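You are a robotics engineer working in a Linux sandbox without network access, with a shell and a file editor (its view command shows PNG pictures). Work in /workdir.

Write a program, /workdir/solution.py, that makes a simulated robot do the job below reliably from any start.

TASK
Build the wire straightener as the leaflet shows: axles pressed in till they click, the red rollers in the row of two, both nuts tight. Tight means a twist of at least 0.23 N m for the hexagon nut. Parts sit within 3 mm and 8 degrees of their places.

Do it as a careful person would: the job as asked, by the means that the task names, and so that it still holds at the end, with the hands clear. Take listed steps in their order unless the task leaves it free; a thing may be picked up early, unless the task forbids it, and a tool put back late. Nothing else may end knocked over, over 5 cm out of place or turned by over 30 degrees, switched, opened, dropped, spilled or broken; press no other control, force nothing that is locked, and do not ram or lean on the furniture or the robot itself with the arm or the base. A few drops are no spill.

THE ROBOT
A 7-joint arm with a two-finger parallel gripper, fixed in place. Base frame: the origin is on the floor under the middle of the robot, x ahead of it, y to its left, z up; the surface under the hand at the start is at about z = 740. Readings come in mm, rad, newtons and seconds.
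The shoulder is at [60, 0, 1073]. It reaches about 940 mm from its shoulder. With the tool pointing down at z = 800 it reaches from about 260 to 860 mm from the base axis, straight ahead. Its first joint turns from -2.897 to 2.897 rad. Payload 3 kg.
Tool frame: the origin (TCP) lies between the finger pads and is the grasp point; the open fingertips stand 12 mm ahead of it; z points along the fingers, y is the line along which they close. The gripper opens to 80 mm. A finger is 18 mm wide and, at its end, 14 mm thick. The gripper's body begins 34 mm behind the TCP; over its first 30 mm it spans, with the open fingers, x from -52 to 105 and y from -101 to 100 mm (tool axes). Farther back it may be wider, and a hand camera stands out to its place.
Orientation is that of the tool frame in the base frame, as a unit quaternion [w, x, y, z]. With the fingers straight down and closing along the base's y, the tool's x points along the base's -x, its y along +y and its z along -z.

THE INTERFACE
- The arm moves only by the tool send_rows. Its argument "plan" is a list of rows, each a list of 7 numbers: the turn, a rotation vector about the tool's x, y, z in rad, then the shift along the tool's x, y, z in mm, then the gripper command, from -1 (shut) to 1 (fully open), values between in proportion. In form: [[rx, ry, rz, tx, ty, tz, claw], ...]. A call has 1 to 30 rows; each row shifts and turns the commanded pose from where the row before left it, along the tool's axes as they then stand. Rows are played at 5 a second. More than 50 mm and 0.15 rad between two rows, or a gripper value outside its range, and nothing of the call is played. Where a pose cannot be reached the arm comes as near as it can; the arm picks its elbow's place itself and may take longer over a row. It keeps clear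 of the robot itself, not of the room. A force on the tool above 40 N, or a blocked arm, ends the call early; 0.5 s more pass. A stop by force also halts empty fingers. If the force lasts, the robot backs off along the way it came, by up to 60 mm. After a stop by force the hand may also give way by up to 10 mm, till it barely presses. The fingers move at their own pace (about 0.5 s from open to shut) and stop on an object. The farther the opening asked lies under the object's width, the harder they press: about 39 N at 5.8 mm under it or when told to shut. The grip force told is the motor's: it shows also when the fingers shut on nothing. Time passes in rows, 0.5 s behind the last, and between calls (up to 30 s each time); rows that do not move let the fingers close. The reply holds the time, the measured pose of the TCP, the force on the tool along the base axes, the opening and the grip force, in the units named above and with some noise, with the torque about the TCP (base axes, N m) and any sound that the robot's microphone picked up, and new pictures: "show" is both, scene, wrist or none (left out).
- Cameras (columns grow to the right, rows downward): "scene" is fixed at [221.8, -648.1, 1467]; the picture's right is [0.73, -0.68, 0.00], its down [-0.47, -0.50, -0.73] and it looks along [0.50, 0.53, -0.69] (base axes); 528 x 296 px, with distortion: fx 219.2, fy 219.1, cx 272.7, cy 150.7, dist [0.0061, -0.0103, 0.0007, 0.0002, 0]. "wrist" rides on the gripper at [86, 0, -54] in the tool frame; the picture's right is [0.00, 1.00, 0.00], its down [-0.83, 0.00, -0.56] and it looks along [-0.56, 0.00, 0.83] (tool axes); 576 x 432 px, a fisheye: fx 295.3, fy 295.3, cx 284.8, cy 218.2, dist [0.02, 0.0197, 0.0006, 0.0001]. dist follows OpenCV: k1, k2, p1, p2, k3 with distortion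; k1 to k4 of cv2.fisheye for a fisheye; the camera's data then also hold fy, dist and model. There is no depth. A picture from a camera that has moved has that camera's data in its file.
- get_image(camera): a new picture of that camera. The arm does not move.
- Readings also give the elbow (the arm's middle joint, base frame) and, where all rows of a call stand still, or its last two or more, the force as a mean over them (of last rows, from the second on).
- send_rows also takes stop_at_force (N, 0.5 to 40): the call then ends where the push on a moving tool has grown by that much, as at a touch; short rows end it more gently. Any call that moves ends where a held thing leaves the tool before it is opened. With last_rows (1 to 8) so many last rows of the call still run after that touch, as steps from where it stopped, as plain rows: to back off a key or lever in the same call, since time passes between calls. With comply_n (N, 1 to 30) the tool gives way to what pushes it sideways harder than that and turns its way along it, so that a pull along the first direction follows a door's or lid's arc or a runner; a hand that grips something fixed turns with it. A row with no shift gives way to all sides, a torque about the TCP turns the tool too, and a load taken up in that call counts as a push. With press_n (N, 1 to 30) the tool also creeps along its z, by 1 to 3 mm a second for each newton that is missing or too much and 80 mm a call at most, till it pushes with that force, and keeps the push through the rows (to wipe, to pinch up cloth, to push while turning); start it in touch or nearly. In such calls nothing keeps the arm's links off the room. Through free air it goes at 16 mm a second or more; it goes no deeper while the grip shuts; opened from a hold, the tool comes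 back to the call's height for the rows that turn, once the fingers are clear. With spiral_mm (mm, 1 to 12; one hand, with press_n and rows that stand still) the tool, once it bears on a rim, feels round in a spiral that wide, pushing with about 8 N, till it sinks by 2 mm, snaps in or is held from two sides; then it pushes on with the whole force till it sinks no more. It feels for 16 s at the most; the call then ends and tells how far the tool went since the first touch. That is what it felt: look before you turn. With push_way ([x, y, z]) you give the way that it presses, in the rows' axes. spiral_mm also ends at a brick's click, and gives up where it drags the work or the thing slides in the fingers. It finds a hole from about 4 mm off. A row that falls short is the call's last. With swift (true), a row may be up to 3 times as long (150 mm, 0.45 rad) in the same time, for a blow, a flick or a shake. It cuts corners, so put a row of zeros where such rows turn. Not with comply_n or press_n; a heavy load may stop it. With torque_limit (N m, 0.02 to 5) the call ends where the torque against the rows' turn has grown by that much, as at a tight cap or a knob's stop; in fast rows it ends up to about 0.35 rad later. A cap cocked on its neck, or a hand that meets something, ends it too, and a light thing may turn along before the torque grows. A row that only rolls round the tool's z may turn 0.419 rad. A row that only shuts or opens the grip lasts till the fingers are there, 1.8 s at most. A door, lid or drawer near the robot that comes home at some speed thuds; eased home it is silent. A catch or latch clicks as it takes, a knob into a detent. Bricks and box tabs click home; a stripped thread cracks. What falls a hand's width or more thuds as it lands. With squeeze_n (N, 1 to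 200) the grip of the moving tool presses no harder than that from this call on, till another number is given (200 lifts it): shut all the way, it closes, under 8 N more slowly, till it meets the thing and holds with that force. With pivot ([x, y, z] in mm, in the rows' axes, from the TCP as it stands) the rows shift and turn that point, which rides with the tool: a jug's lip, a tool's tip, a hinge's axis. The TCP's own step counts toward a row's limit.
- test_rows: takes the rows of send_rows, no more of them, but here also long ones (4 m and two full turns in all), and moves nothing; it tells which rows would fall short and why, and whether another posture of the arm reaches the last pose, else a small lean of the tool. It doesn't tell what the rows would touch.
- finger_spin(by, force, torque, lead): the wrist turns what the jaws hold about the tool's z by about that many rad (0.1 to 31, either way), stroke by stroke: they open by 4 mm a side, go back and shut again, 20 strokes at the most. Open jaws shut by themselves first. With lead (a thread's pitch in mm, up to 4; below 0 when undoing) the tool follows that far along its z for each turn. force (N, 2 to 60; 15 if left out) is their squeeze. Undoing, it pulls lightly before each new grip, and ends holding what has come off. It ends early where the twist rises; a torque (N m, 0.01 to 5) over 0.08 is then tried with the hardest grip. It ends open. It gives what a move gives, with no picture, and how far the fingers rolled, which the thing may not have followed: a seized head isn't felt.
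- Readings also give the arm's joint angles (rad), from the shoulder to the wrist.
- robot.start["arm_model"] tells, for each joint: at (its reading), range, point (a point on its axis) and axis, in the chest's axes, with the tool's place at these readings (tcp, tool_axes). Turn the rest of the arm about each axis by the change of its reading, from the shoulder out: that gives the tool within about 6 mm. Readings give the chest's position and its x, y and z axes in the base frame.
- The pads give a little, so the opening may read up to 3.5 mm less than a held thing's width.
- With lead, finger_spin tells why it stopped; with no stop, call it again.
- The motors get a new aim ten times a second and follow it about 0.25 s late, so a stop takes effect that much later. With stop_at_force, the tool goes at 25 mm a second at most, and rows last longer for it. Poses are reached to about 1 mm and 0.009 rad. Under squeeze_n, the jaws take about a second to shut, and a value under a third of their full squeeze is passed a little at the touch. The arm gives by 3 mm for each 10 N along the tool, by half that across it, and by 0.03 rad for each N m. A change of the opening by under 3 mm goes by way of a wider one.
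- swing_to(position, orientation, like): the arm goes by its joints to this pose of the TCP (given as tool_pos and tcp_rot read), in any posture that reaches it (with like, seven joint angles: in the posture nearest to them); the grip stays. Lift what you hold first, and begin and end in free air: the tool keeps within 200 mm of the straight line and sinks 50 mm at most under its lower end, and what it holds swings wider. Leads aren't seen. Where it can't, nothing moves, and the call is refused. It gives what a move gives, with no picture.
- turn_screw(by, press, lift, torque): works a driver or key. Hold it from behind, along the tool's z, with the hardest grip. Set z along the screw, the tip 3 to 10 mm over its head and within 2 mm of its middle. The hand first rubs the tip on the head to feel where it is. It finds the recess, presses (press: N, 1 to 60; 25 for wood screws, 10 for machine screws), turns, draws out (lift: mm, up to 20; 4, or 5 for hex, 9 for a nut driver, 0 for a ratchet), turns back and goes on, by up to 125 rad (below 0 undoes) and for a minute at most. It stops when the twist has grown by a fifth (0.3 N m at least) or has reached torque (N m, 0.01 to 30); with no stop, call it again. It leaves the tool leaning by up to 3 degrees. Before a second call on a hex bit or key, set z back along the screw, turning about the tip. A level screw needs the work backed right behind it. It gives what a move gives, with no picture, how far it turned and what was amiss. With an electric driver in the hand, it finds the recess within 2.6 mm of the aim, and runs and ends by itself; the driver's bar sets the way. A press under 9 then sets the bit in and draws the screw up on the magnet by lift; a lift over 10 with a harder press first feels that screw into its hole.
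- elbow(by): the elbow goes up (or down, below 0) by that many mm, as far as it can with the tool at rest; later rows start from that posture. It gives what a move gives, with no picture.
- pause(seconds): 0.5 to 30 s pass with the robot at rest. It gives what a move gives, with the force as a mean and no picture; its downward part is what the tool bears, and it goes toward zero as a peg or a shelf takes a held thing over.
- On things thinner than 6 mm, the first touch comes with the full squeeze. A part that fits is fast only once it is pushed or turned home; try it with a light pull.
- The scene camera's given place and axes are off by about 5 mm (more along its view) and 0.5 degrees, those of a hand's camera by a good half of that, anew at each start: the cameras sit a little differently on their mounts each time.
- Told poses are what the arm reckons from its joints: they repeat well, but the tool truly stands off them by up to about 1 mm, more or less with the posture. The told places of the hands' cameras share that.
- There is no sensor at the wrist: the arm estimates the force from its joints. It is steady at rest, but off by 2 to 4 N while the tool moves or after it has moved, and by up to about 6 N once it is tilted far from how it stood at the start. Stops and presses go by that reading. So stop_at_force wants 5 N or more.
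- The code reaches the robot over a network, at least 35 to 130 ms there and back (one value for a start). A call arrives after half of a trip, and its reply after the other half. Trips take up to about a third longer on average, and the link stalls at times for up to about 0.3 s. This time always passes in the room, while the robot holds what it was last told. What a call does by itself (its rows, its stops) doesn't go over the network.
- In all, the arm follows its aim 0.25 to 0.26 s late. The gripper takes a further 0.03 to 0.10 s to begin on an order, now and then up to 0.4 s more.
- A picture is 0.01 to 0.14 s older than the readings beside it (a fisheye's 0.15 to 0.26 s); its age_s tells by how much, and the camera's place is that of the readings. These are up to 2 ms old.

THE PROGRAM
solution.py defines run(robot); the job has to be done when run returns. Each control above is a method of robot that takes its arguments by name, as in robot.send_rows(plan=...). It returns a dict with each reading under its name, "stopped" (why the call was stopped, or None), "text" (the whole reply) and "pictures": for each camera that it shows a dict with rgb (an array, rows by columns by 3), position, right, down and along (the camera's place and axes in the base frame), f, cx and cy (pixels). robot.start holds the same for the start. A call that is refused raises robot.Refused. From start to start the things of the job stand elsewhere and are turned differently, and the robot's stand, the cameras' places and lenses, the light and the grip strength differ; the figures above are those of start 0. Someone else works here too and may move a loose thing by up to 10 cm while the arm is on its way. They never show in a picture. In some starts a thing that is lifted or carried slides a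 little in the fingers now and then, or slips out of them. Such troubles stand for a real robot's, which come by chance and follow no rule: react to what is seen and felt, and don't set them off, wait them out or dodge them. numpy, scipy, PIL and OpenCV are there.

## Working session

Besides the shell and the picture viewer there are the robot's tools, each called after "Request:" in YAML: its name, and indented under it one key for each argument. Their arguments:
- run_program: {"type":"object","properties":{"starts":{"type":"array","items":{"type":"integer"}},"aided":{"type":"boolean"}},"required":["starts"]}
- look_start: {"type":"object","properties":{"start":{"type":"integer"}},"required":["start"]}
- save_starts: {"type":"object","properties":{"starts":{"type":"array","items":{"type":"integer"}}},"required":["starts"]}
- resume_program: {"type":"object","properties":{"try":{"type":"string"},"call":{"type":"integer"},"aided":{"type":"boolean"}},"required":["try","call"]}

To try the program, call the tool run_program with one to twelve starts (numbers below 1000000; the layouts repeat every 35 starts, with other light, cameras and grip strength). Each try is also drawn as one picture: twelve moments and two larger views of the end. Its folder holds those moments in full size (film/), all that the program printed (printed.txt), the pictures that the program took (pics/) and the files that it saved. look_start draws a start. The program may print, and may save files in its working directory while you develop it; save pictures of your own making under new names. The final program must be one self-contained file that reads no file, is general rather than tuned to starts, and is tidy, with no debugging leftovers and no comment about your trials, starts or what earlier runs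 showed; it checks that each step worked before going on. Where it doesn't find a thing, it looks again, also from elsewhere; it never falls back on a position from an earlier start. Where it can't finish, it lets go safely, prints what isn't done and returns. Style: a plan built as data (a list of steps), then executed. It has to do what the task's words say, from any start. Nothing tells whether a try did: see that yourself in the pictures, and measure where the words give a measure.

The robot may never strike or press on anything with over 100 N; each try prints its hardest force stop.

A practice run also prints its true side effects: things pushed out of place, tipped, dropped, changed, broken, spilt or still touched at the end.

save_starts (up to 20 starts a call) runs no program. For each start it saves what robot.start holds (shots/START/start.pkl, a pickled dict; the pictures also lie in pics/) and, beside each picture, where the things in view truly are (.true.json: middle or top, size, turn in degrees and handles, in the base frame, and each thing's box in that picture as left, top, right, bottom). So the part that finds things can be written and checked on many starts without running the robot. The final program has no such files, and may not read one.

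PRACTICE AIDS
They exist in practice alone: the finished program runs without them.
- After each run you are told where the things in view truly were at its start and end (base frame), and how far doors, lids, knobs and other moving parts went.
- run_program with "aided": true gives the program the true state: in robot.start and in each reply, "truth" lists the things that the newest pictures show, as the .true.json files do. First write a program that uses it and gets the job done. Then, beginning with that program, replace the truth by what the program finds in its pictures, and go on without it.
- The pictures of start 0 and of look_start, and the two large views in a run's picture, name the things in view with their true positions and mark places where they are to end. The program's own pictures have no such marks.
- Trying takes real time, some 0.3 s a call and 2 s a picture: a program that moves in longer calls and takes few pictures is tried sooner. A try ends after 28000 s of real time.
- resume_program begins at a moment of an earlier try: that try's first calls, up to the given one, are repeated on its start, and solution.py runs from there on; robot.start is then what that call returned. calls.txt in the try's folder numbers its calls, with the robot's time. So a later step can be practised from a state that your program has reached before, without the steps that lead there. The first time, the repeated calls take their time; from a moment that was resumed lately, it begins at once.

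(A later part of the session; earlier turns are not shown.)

```bash
cd /workdir && cat src/60_build*
```

```text
# Building

HOVER, HIGH = 900.0, 1045.0
CALM = 22.0
SIXTH = np.pi / 3


def eye(az, radius, lean):
    """The pose that puts the camera high over the bench at that bearing and distance."""
    pose = Pose(heading(az) * radius + 1130 * UP, az, lean)
    pose = pose.shifted(-pose.R @ [86, 0, -54])
    return pose.shifted(-heading(az) * max(apart(pose.p - 210 * pose.R[:, 2], SHOULDER) - 715, 0))


class Builder:
    def __init__(self, robot):
        self.arm = Arm(robot)
        self.scene = Scene()
        self.surveys = 0
        self.searches = 0
        self.set_back = False

    @property
    def cruise(self):
        """The height at which the hand, and what it holds, pass over the parts and the studs."""
        hold = self.arm.hold
        if not hold:
            return 920.0
        return STUD_TOP + 22 + (hold.part.foot[2] if hold.straight else 85)

    @property
    def pace(self):
        return CALM if self.arm.hold else 45.0

    def rise(self, z):
        if self.arm.p[2] < z - 2:
            self.arm.go(self.arm.aim.at(z), step=min(self.pace, 30))

    def travel(self, pose):
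        """Over the parts to the pose, drawing the hand in where something tall is in the way."""
        arm = self.arm
        self.rise(self.cruise)
        way = [pose.at(max(self.cruise, pose.p[2]))]
        tall = self.scene.fixtures[self.scene.fixtures[:, 2] > STUD_TOP]
        gaps = [clearance(on, 80, tall) for on in [arm.aim, *arm.path(way)]]
        if min(gaps) < min(30, gaps[0] - 3, gaps[-1] - 3):
            radius = min(np.hypot(*arm.p[:2]), np.hypot(*pose.p[:2]), 520)
            way[:0] = [end._replace(p=heading(azimuth(end.p)) * radius + end.p[2] * UP) for end in (arm.aim, way[0])]
        arm.go(*way, pose, step=self.pace)

    def look(self, pose):
        self.travel(pose)
        return self.arm.look()

    def choose(self, options):
        """The first of the options whose pose the arm can reach from above."""
        for option in options[:24]:
            if self.arm.reaches(option.pose.at(max(self.cruise, option.pose.p[2])), option.pose):
                return option
        return None

    def spot_bed(self):
        """The bed's rough place, seen from the nearest bearing or else from others."""
        self.rise(HIGH)
        for az in sorted(np.arange(-1.5, 1.6, 0.75), key=lambda az: abs(az - azimuth(self.arm.p))):
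            ground = Map([self.look(eye(az, 540, 0.45))], heading(az) * 540, 330, 4.0)
            bed, score = ground.slab(ground.share("blue", BED_TOP), BED_SIZE)
            if score > 0.7:
                return bed
        raise Setback("the bed is not to be seen")

    def prepare(self):
        """Finds the bed, corrects the camera's mount on it, and surveys the bench."""
        bed = self.spot_bed()
        az, over = azimuth(bed), at_height(bed, 950)
        self.travel(Pose(at_height(bed, HIGH), az))
        poses = [Pose(over, az), Pose(over, az + 1.5), Pose(over + heading(az) * 50, az, 0.5),
                 Pose(over - heading(az) * 90 - 20 * UP, az, -0.2), Pose(over, az - 1.5)]
        values, support = calibrate([self.look(pose) for pose in poses], bed)
        if support < 0.65:
            raise Setback("the views of the bed disagree")
        self.scene.bed, self.arm.mount = Frame(*values[:3]), values[3:]
        self.survey()

    def survey(self):
        """Looks over the whole bench, each time from somewhat different places."""
        shift = (0, 1, -1)[self.surveys % 3]
        self.surveys += 1
        az = azimuth(self.scene.bed) + 0.12 * shift
        self.rise(self.cruise)
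        self.arm.grip(80)
        inner = 440 + 40 * shift
        poses = [eye(az + by, inner, 0.5) for by in (0, -0.4, -0.8)]
        poses += [eye(az + by, 660, 0.3) for by in (-0.7, -0.35, 0, 0.35, 0.7)]
        poses += [eye(az + by, inner, 0.5) for by in (0.8, 0.4)]
        self.scene.read([self.look(pose) for pose in poses])

    def ways_to_take(self, part, others, least=2.5):
        return ranked(grasps(part), self.scene.around(part, others), least)

    def plan_grasp(self, parts):
        """A part and the way to take it: fallen parts come first, then those that are easiest."""
        scene = self.scene
        plans = [(part, options) for part in parts for options in [self.ways_to_take(part, scene.loose)] if options]
        plans.sort(key=lambda plan: (scene.in_doubt(plan[0]), plan[0].axis[2] > 0.9, plan[1][0].cost))
        for part, options in plans:
            option = self.choose(options)
            if option:
                return part, option
        return None

    def plan_clearing(self, parts):
        """A standing part that keeps the hand from one of these, and the way to take it."""
        movable = [part for part in self.scene.loose if part.upright and part.kind in (*ROUND, SPANNER)]
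        for part in parts:
            def blockers(option):
                return [other for other in movable
                        if other is not part and clearance(option.pose, option.opening, other.points) < 5]

            options = self.ways_to_take(part, [other for other in self.scene.loose if other not in movable])
            option = self.choose(sorted(options, key=lambda option: option.cost + 60 * len(blockers(option))))
            plan = option and self.plan_grasp(blockers(option))
            if plan:
                return plan
        return None

    def plan_shifting(self, parts):
        """A fallen part, the stroke that soonest rolls or drags it into reach, and the fingertips' pose on it."""
        scene = self.scene
        ways = [(part, quarter) for part in parts if not part.upright for quarter in range(4)]
        for distance in range(15, 300, 15):
            for part, quarter in list(ways):
                way = heading(part.place.yaw + quarter * np.pi / 2)
                moved = Part(part.kind, part.foot + distance * way, part.R)
                cloud = scene.around(moved, [other for other in scene.loose if other is not part])
                if moved.place.covers([part.kind.height - 8, 2 * part.kind.radius - 2], cloud).any():
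                    ways.remove((part, quarter))
                elif ranked(grasps(moved), cloud, least=6):
                    ways.remove((part, quarter))
                    stroke = way * (22 if quarter % 2 else min(distance, 60))
                    cloud = scene.around(part, scene.loose)
                    option = self.choose(ranked(touches(part, way), np.vstack([cloud, cloud - stroke]), least=1.5))
                    if option:
                        return part, stroke, option.pose
        return None

    def plan_uncovering(self, kind):
        """The way to take the spanner off its rest, if searches for a part have been in vain: it may lie under it."""
        self.searches += 1
        plan = self.searches > 2 and self.plan_grasp([part for part in self.scene.spanner if self.scene.on_rest(part)])
        if not plan:
            raise Setback(f"no {kind.name} is to be seen within reach")
        return plan

    def inspect(self, part, grasp):
        """Looks at the part from two sides, and notes exactly where it is."""
        above = grasp._replace(lean=float(np.clip(grasp.lean, -0.5, 0.3)))
        distance = (max(HOVER, grasp.p[2] + 90) - grasp.p[2]) / np.cos(above.lean)
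        above = above.shifted(-distance * above.R[:, 2])
        asides = [above.shifted(30 * UP + side * above.R[:, 1]) for side in (50, -50)]
        aside = max(asides, key=lambda pose: min(clearance(pose, 80, self.scene.fixtures), 30)
                    - 0.01 * apart(pose.p, self.arm.p))
        views = [self.look(aside)]
        self.arm.go(above)
        views.append(self.arm.look())
        found, support = locate(views, part, self.scene.known)
        if support < 0.45:
            self.scene.doubted.append(part)
            raise Setback(f"the {part.kind.name} is not where it seemed to be")
        part.foot, part.R = found.foot, found.R

    def approach(self, pose, part, opening):
        """Brings the fingers down to just over the part."""
        arm = self.arm
        arm.grip(opening)
        above = pose.shifted(max(part.points[:, 2].max() + 14 - lowest(pose), 0) * UP)
        if abs(pose.yaw - arm.yaw) + abs(pose.lean - arm.aim.lean) > 0.3 or apart(pose.p, arm.p) > 15:
            self.travel(pose.at(self.cruise))
        arm.go(pose.at(max(arm.p[2], above.p[2])), above, step=CALM)

    def shift(self, part, stroke, pose):
        """Moves a fallen part by one stroke of the fingertips; across its length it rolls half as far."""
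        arm = self.arm
        self.approach(pose, part, 0)
        arm.move(pose.shifted(-4 * UP), step=3, stop_at_force=6)
        arm.go(arm.aim.shifted(-1.5 * UP))
        arm.move(arm.aim.shifted(stroke), step=3, stop_at_force=15)
        arm.go(arm.aim.shifted(6 * UP), step=2)
        gone = (arm.p - pose.p) * [1, 1, 0]
        part.foot = part.foot + (gone + part.axis * (gone @ part.axis)) / 2
        self.rise(self.cruise)
        arm.grip(80)
        self.inspect(part, pose.shifted(gone))

    def pick(self, part, option):
        """Closes the fingers on the part; False if a close look shows that the hand has no room."""
        arm = self.arm
        self.inspect(part, option.pose)
        plan = self.plan_grasp([part])
        if not plan:
            return False
        _, grasp, opening, hold = plan[1]
        self.approach(grasp, part, opening)
        arm.move(grasp, step=10, stop_at_force=9)
        if arm.p[2] > grasp.p[2] + 2.5:
            self.scene.doubted.append(part)
            raise Setback(f"the hand met something on its way to the {part.kind.name}")
        arm.grip(0)
        if abs(arm.opening - hold.width + 0.3) > 2.2:
            arm.grip(opening)
            self.scene.doubted.append(part)
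            raise Setback(f"the fingers did not close on the {part.kind.name}")
        hold.part.foot += (grasp.p - arm.p) @ grasp.R * [1, 0, 1]
        arm.hold = hold
        self.scene.loose.remove(part)
        return True

    def follow_hold(self, view):
        """Corrects how the part sits in the fingers."""
        arm = self.arm
        if arm.hold.kind not in (NUT, SPANNER):
            found, support = fit_held(view, arm.held)
            if support > 0.4:
                arm.hold = Hold(found, arm.p, arm.R)

    def plan_parking(self):
        """A free spot for the held part, from which it is easy to take again, and the pose for it."""
        hold, scene = self.arm.hold, self.scene
        cloud = scene.cloud(scene.loose, PLAN)
        things = cKDTree(cloud[:, :2])
        reach = np.linalg.norm(scene.room - SHOULDER[:2], axis=1)
        worth = np.minimum(things.query(scene.room)[0], 125) - np.maximum(np.abs(reach - 550) - 150, 0)
        worth -= 0.04 * np.linalg.norm(scene.room - self.arm.p[:2], axis=1)
        for spot in scene.room[np.argsort(-worth)[:900:30]]:
            around, options = near(cloud, spot), []
            for yaw in yaws_round(spot, 0, np.pi / 6):
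                pose = hold.resting(spot, yaw)
                part = hold.at(pose.p, pose.R)
                if things.query(part.points[:, :2])[0].min() > 15:
                    again = [Option(0, pose, 0)] if part.upright else ranked(grasps(part), around)
                    options += [Option(option.cost, pose, hold.width + 14) for option in again[:1]]
            option = self.choose(ranked(options, around)[:4])
            if option:
                return spot, option.pose
        raise Setback(f"there is no room to put the {hold.kind.name} down")

    def set_down(self, pose, floor):
        """Lowers the held part onto that floor by feel, and lets go."""
        arm = self.arm
        arm.go(pose.at(self.cruise), pose.shifted(15 * UP), step=CALM)
        arm.move(pose.shifted(-5 * UP), step=3, stop_at_force=6)
        part = arm.held
        arm.release(arm.hold.width + 16)
        rested = (Part.standing if part.upright else Part.lying)(part.kind, part.place, floor)
        self.scene.loose.append(rested.reversed() if part.inverted else rested)
        self.rise(self.cruise)

    def park(self):
        """Puts the held part down on the bench."""
        self.rise(self.cruise)
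        spot, pose = self.plan_parking()
        self.follow_hold(self.look(pose.at(self.cruise)))
        self.set_down(self.arm.hold.resting(spot, pose.yaw), TABLE)

    def seat_options(self, target):
        """The poses in which the hand can hold its part where the target is."""
        hold = self.arm.hold
        turns = (hold.yaw_for(target.place.yaw), 2 * np.pi) if hold.kind in FLAT else ()
        options = [Option(0, hold.pose(target.foot, yaw), hold.width + 12) for yaw in yaws_round(target.foot, *turns)]
        cloud = near(self.scene.cloud(self.scene.loose), target.foot)
        beside = np.linalg.norm(cloud[:, :2] - target.foot[:2], axis=1) > 13
        return ranked(options, cloud[beside & (cloud[:, 2] > target.floor + 1)], least=0.5)

    def line_up(self, step):
        """Brings the part over its seat and looks at both; returns the tool's pose on the seat."""
        arm, kind = self.arm, step.kind
        option = self.choose(self.seat_options(self.scene.seated(step)))
        if not option:
            raise Setback(f"the hand cannot bring the {kind.name} to its seat")
        view = self.look(option.pose.at(self.cruise))
        self.follow_hold(view)
        if not self.scene.follow_bed([view.without([arm.held])]):
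            raise Setback("the bed is no longer where it was")
        if not arm.hold.straight:
            raise Setback(f"the {kind.name} has turned in the fingers")
        seat = min((option.pose for option in self.seat_options(self.scene.seated(step))),
                   key=lambda pose: abs(pose.yaw - option.pose.yaw), default=option.pose)
        arm.go(seat.at(self.cruise), step=CALM)
        arm.go(seat.shifted((kind.mouth + 5 - kind.seat) * UP), step=CALM)
        return seat

    def lower(self, end):
        """Lowers the part to the pose by feel, seeking the way in if it stops short; True if it got there."""
        arm = self.arm
        for _ in range(3):
            arm.move(end._replace(p=at_height(arm.aim.p, end.p[2] - 2.5)), step=5, stop_at_force=8)
            if arm.p[2] < end.p[2] + 3:
                return True
            before = arm.p[2]
            arm.press(8, spiral_mm=5)
            if arm.p[2] > before - 2:
                break
        return arm.p[2] < end.p[2] + 3

    def press_home(self):
        """Presses an axle in till it clicks; without a click, a light pull has to show that it is fast."""
        arm = self.arm
        for force in (22, 28):
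            arm.press(force)
            if arm.clicked:
                return True
        arm.press(2)
        return not arm.move(arm.aim.shifted(10 * UP), step=2, stop_at_force=13)

    def mount(self, step):
        """Fits the held part; False if it is an axle that does not click, and so has to be turned over."""
        arm, kind = self.arm, step.kind
        for _ in range(3):
            seat = self.line_up(step)
            arm.clicked = False
            if not self.lower(seat.shifted(kind.thread * UP)):
                continue
            if kind is NUT:
                self.screw_down(step, seat)
                return True
            if kind is not AXLE:
                arm.press(10)
                if abs(arm.p[2] - seat.p[2]) > 3:
                    continue
            elif not self.press_home():
                self.rise(self.cruise)
                arm.hold = Hold(arm.held.reversed(), arm.p, arm.R)
                return False
            arm.release(arm.hold.width + 12)
            return True
        raise Setback(f"the {kind.name} did not go home")

    def swing_room(self, step):
        """The yaws, whole sixths of a turn apart, between which the hand can turn a nut on its stud."""
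        arm = self.arm
        clear = np.array([option.pose.yaw for option in self.seat_options(self.scene.seated(step))])
        first = last = arm.aim.yaw
        for way in (1, -1) * 5:
            yaw = (first if way > 0 else last) + way * SIXTH
            wanted = first - last < 4.5 * SIXTH and np.any(np.abs(clear - yaw) < 0.1)
            if wanted and arm.reaches(arm.aim._replace(yaw=yaw)):
                first, last = max(first, yaw), min(last, yaw)
        return first, min(last, first - SIXTH)

    def screw_down(self, step, seat):
        """Turns the nut on, stroke by stroke, till its corners force the hardest grip open."""
        arm = self.arm
        stud, flats = arm.p, arm.opening
        first, last = self.swing_room(step)
        turned, forced = 0.0, 0

        def take_anew():
            arm.release(40)
            arm.roll(first - arm.aim.yaw)
            arm.grip(0)
            thread_left = max(NUT.thread - turned * PITCH / (2 * np.pi), 0.5)
            arm.move(arm.aim._replace(p=at_height(stud, seat.p[2] + thread_left)))

        while forced < 2:
            turned += first - last
            if turned > 85:
                raise Setback("the nut does not get tight")
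            take_anew()
            openings = []
            for angle in (last - first + SIXTH / 2, -SIXTH / 2):
                arm.roll(angle)
                openings.append(arm.opening)
            forced = forced + 1 if max(openings) > flats + 0.8 else 0
        take_anew()
        self.tighten()

    def tighten(self):
        """Feels for the nut's flats and slowly twists on from them, bearing down; more often with a weak grip."""
        arm = self.arm
        felt = []
        for _ in range(15):
            arm.roll(-SIXTH / 15)
            felt.append((arm.opening, arm.aim))
        _, square = min(felt, key=lambda entry: entry[0])
        twists = int(np.clip((46 - arm.reply["finger_force"]) / 3, 2, 8))
        for twist in range(twists):
            arm.release(30)
            arm.go(square._replace(yaw=square.yaw - 0.035 * twist))
            arm.grip(0)
            arm.press(25)
            arm.roll(-0.3, turn=0.012, press_n=25)
            arm.press(2)
        arm.release(40)

    def make_room(self):
        """Moves those parts aside that the build would shut in."""
        for _ in range(6):
            parts = [part for part in self.scene.loose if self.scene.shut_in(part)]
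            plan = self.plan_grasp(parts) or self.plan_clearing(parts)
            if not plan:
                return
            if self.pick(*plan):
                self.park()

    def carry_out(self, step):
        """Takes a part, if need be freeing it or setting it or others down on the way, and fits it."""
        for _ in range(30):
            parts = [part for part in self.scene.loose if part.kind is step.kind]
            plan = self.plan_grasp(parts) or self.plan_clearing(parts)
            stroke = not plan and self.plan_shifting(parts)
            if stroke:
                self.shift(*stroke)
                continue
            if not plan:
                self.scene.doubted += parts
            if self.pick(*(plan or self.plan_uncovering(step.kind))):
                if self.arm.hold.kind is step.kind and self.arm.hold.straight and self.mount(step):
                    self.scene.done.append(step)
                    self.searches = 0
                    return
                self.park()
        raise Setback(f"no good hold was found on the {step.kind.name}")

    def put_back(self):
        """Lays the spanner on its rest again, if it had to be moved."""
        scene = self.scene
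        if scene.rest is None or any(map(scene.on_rest, scene.spanner)):
            return
        plan = self.plan_grasp(scene.spanner)
        if not plan or not self.pick(*plan):
            raise Setback("the spanner is not to be seen within reach")
        option = self.choose(self.seat_options(Part.standing(SPANNER, scene.rest, REST_TOP)))
        if not option:
            raise Setback("the hand cannot bring the spanner to its rest")
        self.travel(option.pose.at(self.cruise))
        self.set_down(option.pose, REST_TOP)
        self.inspect(scene.spanner[0], option.pose)

    def recover(self):
        """Frees the hand and looks round; a part that was lost over its seat may have dropped onto it."""
        scene = self.scene
        if scene.bed is None:
            return
        if self.arm.hold:
            self.park()
        for seated in map(scene.seated, PLAN[len(scene.done):][:1]):
            if apart(self.arm.p, seated.foot) < 15:
                scene.loose.append(Part(seated.kind, seated.foot + seated.kind.thread * UP, seated.R))
        self.survey()

    def attempt(self, action, tries):
        """Does the action, taking stock anew after each setback; False if it keeps failing."""
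        for _ in range(tries):
            try:
                if self.set_back:
                    self.recover()
                action()
                self.set_back = False
                return True
            except Setback as setback:
                self.set_back = True
                print(f"Setback: {setback}")
        return False

    def withdraw(self):
        """Puts down what the hand still holds, and takes the hand clear."""
        try:
            if self.arm.hold:
                self.park()
            self.rise(self.cruise)
            self.travel(eye(azimuth(self.arm.p), 440, 0.5))
        except Setback as setback:
            print(f"The hand could not withdraw: {setback}")


def run(robot):
    builder = Builder(robot)
    if builder.attempt(builder.prepare, tries=3):
        builder.attempt(builder.make_room, tries=4)
        for step in PLAN:
            if not builder.attempt(partial(builder.carry_out, step), tries=10):
                break
        if not builder.attempt(builder.put_back, tries=4):
            print("Not done: the spanner is not back on its rest")
    for step in PLAN[len(builder.scene.done):]:
        print(f"Not done: {step.kind.name} at {step.seat} on the bed")
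    builder.withdraw()
```

```bash
cd /workdir && cat src/30_fit* src/35_find*
```

```text
# Fitting outlines to edges

BLUER, DARKER, ANY = (-0.7, 0.0, 0.7), (-0.58, -0.58, -0.58), (0.0, 0.0, 0.0)
Fit = namedtuple("Fit", "found support")


def trace(view, outline, span):
    """The strongest edge within span pixels across each point of an outline.

    An outline lists lines that run anticlockwise round a thing, each with the colour by which
    the inside stands out. Returns edge pixels, normals, and which points are in sight and clear.
    """
    lines = [view.project(points) for points, _ in outline]
    at = np.vstack(lines)
    along = np.vstack([np.gradient(line, axis=0) for line in lines])
    out = along[:, ::-1] * [-1, 1] / (np.linalg.norm(along, axis=1, keepdims=True) + 1e-9)
    contrast = np.vstack([np.tile(colour, (len(points), 1)) for points, colour in outline])
    offsets = np.arange(-span - 2, span + 2.01, 0.25)
    probes = at[:, None] + out[:, None] * offsets[:, None]
    fall = -4 * ndimage.gaussian_filter1d(read(view.rgb, probes), 3, axis=1, order=1, mode="nearest")
    strength = np.where(contrast.any(1)[:, None], np.einsum("nkc,nc->nk", fall, contrast),
                        np.linalg.norm(fall, axis=2))
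    peak = (strength >= np.roll(strength, 1, 1)) & (strength >= np.roll(strength, -1, 1))
    strength = strength * peak * (np.abs(offsets) <= span)
    best = (strength * (1 - 0.5 * (offsets / span) ** 2)).argmax(1)
    each = np.arange(len(at))
    in_sight = read(view.open, at[None])[0] > 0.9
    return probes[each, best], out, in_sight, in_sight & (strength[each, best] > 3.5)


def fit(views, outline, guess, spread, spans):
    """Shifts the values, each by about its spread at most, till outline(values, view) lies on edges.

    The support is the share of the outline in sight that the views bear out.
    """
    guess, spread = np.array(guess, float), np.array(spread, float)
    scale = np.diag(spread)[:, spread > 0]
    shifts = np.zeros(scale.shape[1])
    for span in spans:
        traces = [trace(view, outline(guess + scale @ shifts, view), span) for view in views]

        def misses(trial):
            parts = []
            for view, (edge, out, _, clear) in zip(views, traces):
                points = np.vstack([line for line, _ in outline(guess + scale @ trial, view)])
                parts.append(((view.project(points) - edge) * out).sum(1)[clear])
            return np.concatenate(parts + [0.5 * trial])

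        shifts = least_squares(misses, shifts, loss="cauchy", f_scale=span / 4, max_nfev=12).x
    hits = np.abs(misses(shifts)[:-len(shifts)]) < 0.8
    return Fit(guess + scale @ shifts, hits.sum() / max(sum(t[2].sum() for t in traces), 20))


def best_of(fits):
    return max(fits, key=lambda result: result.support)


def bed_outline(bed, holes):
    rims = [(circle(6.2, BED_TOP, 24) + bed.world(hole, 0), DARKER) for hole in holes]
    return rims + [(side, BLUER) for side in bed.sides(BED_SIZE, BED_TOP)]


def top_outline(kind, slack):
    """The edges on top of a part, in its own frame; slack widens its outer and its inner rim."""
    if kind is PLATE:
        holes = [(hole, 7.2) for hole in HOLES] + [(stud, 6.2) for stud in STUDS]
        rims = [circle(radius + slack[1], 6, 24) + at_height(at, 0) for at, radius in holes]
        return [(line, ANY) for line in rims + Frame().sides(PLATE_SIZE, 6)]
    if kind is SPANNER:
        shank = Frame(10).sides([120, 2 * kind.radius], 4)[::2]
        return [(line, ANY) for line in [*shank, circle(kind.bore + slack[1], kind.height) + [92, 0, 0]]]
    if kind is NUT:
        flat = [[kind.radius + slack[0], along] for along in np.linspace(-3.5, 3.5, 6)]
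        flats = [Frame(0, 0, (k + 0.5) * np.pi / 3).world(flat, kind.height) for k in range(6)]
        return [(line, ANY) for line in flats + [circle(kind.bore + slack[1], kind.height, 18)]]
    if kind is AXLE:
        return [(circle(kind.radius - 0.6 + slack[0], kind.height - 1), ANY)]
    return [(circle(kind.radius - 0.4 + slack[0], kind.height - 0.5), ANY),
            (circle(kind.bore + slack[1], kind.height - 1.5 * (kind.radius > 20), 54), DARKER)]


def side_outline(kind, eye):
    """The flanks and the chamfered ends of a round part as seen from the eye, in its own frame."""
    edge = np.arccos(min(kind.radius / np.hypot(*eye[:2]), 0.9))
    near_side = azimuth(eye) + np.linspace(-edge, edge, 16)
    heights = np.linspace(6, kind.height - 4, 14)[:, None]
    lines = [arc(kind.radius, 0, near_side[[end]]) + heights * UP for end in (0, -1)]
    ends = [(0, -1, kind.radius + kind.flange, 0 if kind.flange else 1.5), (kind.height, 1, kind.radius, 1.5)]
    for z, way, radius, chamfer in ends:
        if way * (eye[2] - z) > 0:
            lines.append(arc(radius - chamfer, z, near_side + np.pi))
            lines.append(circle(kind.bore, z, 16) if kind.bore else lines[-1])
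        else:
            lines += [arc(radius, z - way * chamfer, near_side)] * 2
    return [(line, ANY) for line in lines]


def fit_bed(views, bed, holes, spans):
    values, support = fit(views, lambda values, _: bed_outline(Frame(*values), holes), bed, [2, 2, 0.02], spans)
    return Fit(Frame(*values), support)


def fit_part(views, part, spread, axes=np.eye(3), pivot=None):
    """Shifts the part along the axes and turns it about them, by about the six spreads at most."""
    from_above = part.kind not in ROUND or (part.upright and pivot is None)
    pivot = part.middle if pivot is None else pivot

    def moved(values):
        return part.moved(axes @ values[:3], axes @ values[3:6], pivot)

    def outline(values, view):
        trial = moved(values)
        eye = (view.p - trial.foot) @ trial.R
        lines = top_outline(part.kind, values[6:]) if from_above else side_outline(part.kind, eye)
        if from_above and part.kind is AXLE:
            lines += [(flank[4:], colour) for flank, colour in side_outline(AXLE, eye)[:2]]
        return [(trial.world(line), colour) for line, colour in lines]

    spans = (5, 3, 2) if part.kind in (NUT, AXLE) and from_above else (10, 5, 3, 2)
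    values, support = fit(views, outline, np.zeros(8), [*spread, *[0.3 * from_above] * 2], spans)
    return Fit(moved(values), support)


def fit_standing(views, part):
    kind, place = part.kind, part.place
    turns = (0, np.pi) if kind in FLAT else np.arange(4 if kind is NUT else 1) * np.pi / 12
    spread = [4, 4, 0, 0, 0, 0.15 * (kind not in ROUND)]
    fits = []
    for shift in ([0, 0], [3, 0], [-3, 0], [0, 3], [0, -3]):
        fits += [fit_part(views, Part.standing(kind, place.shifted(shift).turned(turn), part.floor), spread)
                 for turn in turns]
        if best_of(fits).support > (0.8 if kind is NUT else 0.7):
            break
    return best_of(fits)


def contrast(views, part):
    """By how much a fallen part's colour is stronger on it than round it; a silver end only mirrors the bench."""
    kind, half = part.kind, part.kind.height / 2
    u, v = np.meshgrid(np.linspace(-half - 12, half + 12, 41), np.linspace(-1, 1, 22) * (kind.radius + 8))
    inside = (np.abs(u) < half) & (np.abs(v) < kind.radius + kind.flange * (u < 6 - half))
    shares, seen = [], []
    for view in views:
        eye = view.p - part.middle
        across = np.cross(part.axis, eye)
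        axes = np.array([part.axis, across, np.cross(across, part.axis)])
        bulge = np.sqrt(np.maximum(kind.radius ** 2 - v ** 2, 0))
        if kind is not SILVER and abs(eye @ part.axis) > half:
            bulge *= np.clip(-u / half * np.sign(eye @ part.axis), -1, 1)
        pixels = view.project(part.middle + np.dstack([u, v, bulge]) @ (axes.T / np.linalg.norm(axes, axis=1)).T)
        shares.append(read(view.material(f"fallen {kind.colour}"), pixels))
        seen.append(read(view.open, pixels))

    def mean(zone):
        weights = np.array(seen) * zone
        return (weights * shares).sum() / max(weights.sum(), 0.4 * len(views) * zone.sum())

    return mean(inside) - mean(~inside)


def fit_lying(views, part):
    """A part on its side, found by its colour and, unless it glints like an axle, set exactly by its edges."""
    kind, floor = part.kind, max(part.floor, TABLE)

    def settle(place, *slope):
        def trial(values):
            return Part.lying(kind, place.shifted(values[:2]).turned(values[2] / 50), floor, *values[3:] / 50)

        start = np.array([0, 0, 0, *slope])
        result = minimize(lambda values: -contrast(views, trial(values)), start, method="Nelder-Mead",
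                          options=dict(initial_simplex=start + 5 * np.eye(len(start) + 1, len(start)), xatol=0.3))
        return Fit(trial(result.x), -result.fun - 0.15 * len(slope))

    level = best_of(settle(part.place.turned(turn)) for turn in ((0, np.pi) if kind.flange else (0, 0.6, -0.6)))
    found, support = best_of([level, *(settle(level.found.place, slope) for slope in (15, -20))])
    if kind is AXLE or support < 0.3:
        return Fit(found, support)
    found, edges = fit_part(views, found, [5, 4, 0, 0, 0, 0.1], tilted(found.place.yaw))
    return Fit(found, max(support, (support + edges) / 2))


def right_way_up(views, roller):
    """The standing roller as it truly is: only its top has a recess, whose far wall looks dark."""
    roller = roller.reversed() if roller.inverted else roller
    shades = []
    for view in views:
        far_side = azimuth((roller.foot - view.p) @ roller.R) + np.linspace(-1.3, 1.3, 40)
        rings = [roller.world(arc(radius, roller.kind.height, far_side)) for radius in (13.5, 16.2, 19)]
        shades.append(read(view.tones, view.project(rings))[..., 2].mean(1) @ [0.5, -1, 0.5])
    return roller if max(shades) > 0.08 else roller.reversed()


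def locate(views, part, others):
    """Fits a loose part to the three nearest views that show it; one view alone counts half."""
    if part.inverted:
        found, support = locate(views, part.reversed(), others)
        return Fit(found.reversed(), support)
    if not part.upright:
        views = [view.without(other for other in others if other is not part) for view in views]
    spine = part.world(np.outer([1] if part.upright else np.linspace(0, 1, 9), part.kind.height * UP))
    showing = [view for view in views if read(view.open, view.project([spine])).mean() > 0.4]
    if not showing:
        return Fit(part, 0.0)
    showing.sort(key=lambda view: np.linalg.norm(view.p - part.middle))
    found, support = (fit_standing if part.upright else fit_lying)(showing[:3], part)
    return Fit(found, support * min(len(showing) / 2, 1))


def fit_held(view, part):
    """A part in the fingers, which may have slid along them or swivelled between them."""
    axes, pivot = view.tool_R, view.tool_p
    spread = [1.0 if part.kind is PLATE else 0.3, 1, 3, 0, 0.02, 0]
    fits = [fit_part([view], part, spread, axes, pivot)]
    if fits[0].support < 0.45:
        fits += [fit_part([view], part.moved(-slide * part.axis, axes[:, 1] * swivel, pivot), spread, axes, pivot)
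                 for slide, swivel in product((0, 5, 10), (0, 0.12, -0.12, 0.25, -0.25, 0.4, -0.4))]
    return best_of(fits)


def calibrate(views, bed):
    """Fits the bed's place and the camera's mount to several views of the bare bed."""
    def outline(values, view):
        view.remount(values[3:])
        return bed_outline(Frame(*values[:3]), HOLES)

    spread = [10, 10, 0.1, 3, 3, 4, 0.006, 0.006, 0.006]
    return best_of(fit(views, outline, [*bed.turned(turn), *np.zeros(6)], spread, (12, 8, 4, 2, 2))
                   for turn in (0, np.pi))
# Searching the bench

def ring(inner, outer, pitch):
    reach = int(outer / pitch) + 1
    r = np.hypot(*np.mgrid[-reach:reach + 1, -reach:reach + 1]) * pitch
    kernel = ramp(r, outer + pitch / 2, outer - pitch / 2) * ramp(r, inner - pitch, inner)
    return (kernel / kernel.sum()).astype(np.float32)


class Map:
    """Several views laid over each other as seen from above; they agree at a surface's true height."""

    def __init__(self, views, centre, reach, pitch=2.0):
        self.views, self.pitch = views, pitch
        self.size = 4 * int(np.ceil(reach / pitch / 2))
        self.corner = np.array(centre[:2], float) - pitch * (self.size - 1) / 2
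        self._cache = {}

    def place(self, row, column):
        return self.corner + self.pitch * np.stack([column, row], -1)

    @property
    def places(self):
        return self.place(*np.mgrid[:self.size, :self.size])

    def layers(self, name, z):
        """Each view's material at height z, and its weight: nearer views count for more."""
        ticks = np.arange(self.size // 4) * 4 + 1.5
        xy = self.place(*np.meshgrid(ticks, ticks, indexing="ij"))
        points = np.dstack([xy, np.full(xy.shape[:2], z)])
        for view in self.views:
            distance = np.linalg.norm(points - view.p, axis=-1)
            weight = ((view.p[2] - z) / distance) ** 2 * (300 / distance) ** 3
            coarse = np.dstack([view.project(points), weight]).astype(np.float32)
            fine = cv2.resize(coarse, (self.size, self.size))
            yield read(view.material(name), fine[..., :2]), read(view.open, fine[..., :2]) * fine[..., 2]

    def share(self, name, z):
        if (name, z) not in self._cache:
            total, weights = 0.0, 1e-4
            for layer, weight in self.layers(name, z):
                total, weights = total + layer * weight, weights + weight
            self._cache[name, z] = total / weights
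        return self._cache[name, z]

    def likeness(self, kind, foot):
        """How well a standing part of the kind would explain the views, at every place."""
        score = 1.0
        for height, inner, outer, name, *limits in kind.marks:
            kernel = ring(inner, outer, self.pitch)
            score = score * ramp(cv2.filter2D(self.share(name, foot + height), -1, kernel), *limits)
        return cv2.GaussianBlur(score, (0, 0), 1.5 / self.pitch)

    def peaks(self, score, spacing, least):
        """The places of the score's peaks, with their scores, best first."""
        highest = ndimage.maximum_filter(score, int(spacing / self.pitch) + 1)
        rows, columns = np.nonzero((score >= highest) & (score > least))
        found = []
        for k in np.argsort(-score[rows, columns]):
            place = Frame(*self.place(rows[k], columns[k]))
            if all(apart(place, other) > spacing for other, _ in found):
                found.append((place, float(score[rows[k], columns[k]])))
        return found

    def match(self, share, pattern, reach, yaws, where):
        """The frame in which the share is most inside and least outside the pattern, and the score."""
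        cells = int(reach / self.pitch)
        offsets = np.dstack(np.mgrid[-cells:cells + 1, -cells:cells + 1][::-1]) * self.pitch
        best = None, -np.inf
        for yaw in yaws:
            inside, outside = pattern(*Frame(0, 0, yaw).local(offsets).transpose(2, 0, 1))
            kernel = (inside / inside.sum() - outside / outside.sum()).astype(np.float32)
            score = cv2.filter2D(share, -1, kernel, borderType=cv2.BORDER_CONSTANT) * where
            at = np.unravel_index(score.argmax(), score.shape)
            if score[at] > best[1]:
                best = Frame(*self.place(*at), yaw), float(score[at])
        return best

    def slab(self, share, size, where=True, rim=24):
        """The frame of the rectangle that best covers the share, and the score."""
        def pattern(u, v):
            out = np.maximum(np.abs(u) - size[0] / 2, np.abs(v) - size[1] / 2)
            return out < 0, (out > 0) & (out < rim)

        return self.match(share, pattern, np.hypot(*size) / 2 + 1.5 * rim, np.arange(0, np.pi, 10 / size[0]), where)

    def fallen(self, kind, floor, where):
        """The likeliest part of the kind that lies on its side on that floor, and the score."""
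        share = self.share(f"fallen {kind.colour}", floor + kind.radius)
        place, score = self.slab(share, (kind.height, 2 * kind.radius), where, 12)
        return Part.lying(kind, place, floor), score

    def leaflet(self, away, where):
        """The middle of the leaflet's foot, turned away from the robot."""
        def pattern(u, v):
            paper = (u > 0) & (np.abs(v) < 210)
            return paper & (u < 90), ~paper & (np.abs(u - 10) < 40) & (np.abs(v) < 245)

        return self.match(self.share("steel", TABLE), pattern, 260, away + np.arange(-0.8, 0.8, 0.04), where)

    def cells(self, mask):
        return self.place(*np.nonzero(mask))

    def disc(self, diameter):
        return cv2.getStructuringElement(cv2.MORPH_ELLIPSE, (int(diameter / self.pitch) | 1,) * 2)

    def bench(self):
        """The mask of the bench that lies round the map's middle."""
        top = (self.share("bench", TABLE) > 0.7).astype(np.uint8)
        labels, _ = ndimage.label(cv2.morphologyEx(top, cv2.MORPH_OPEN, self.disc(14)))
        inner = labels[self.size // 3:-self.size // 3, self.size // 3:-self.size // 3]
        ours = labels == np.bincount(inner[inner > 0], minlength=1).argmax()
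        hull = cv2.convexHull(cv2.findNonZero(ours.astype(np.uint8)))
        return cv2.fillConvexPoly(np.zeros_like(top), hull, 1) > 0
```

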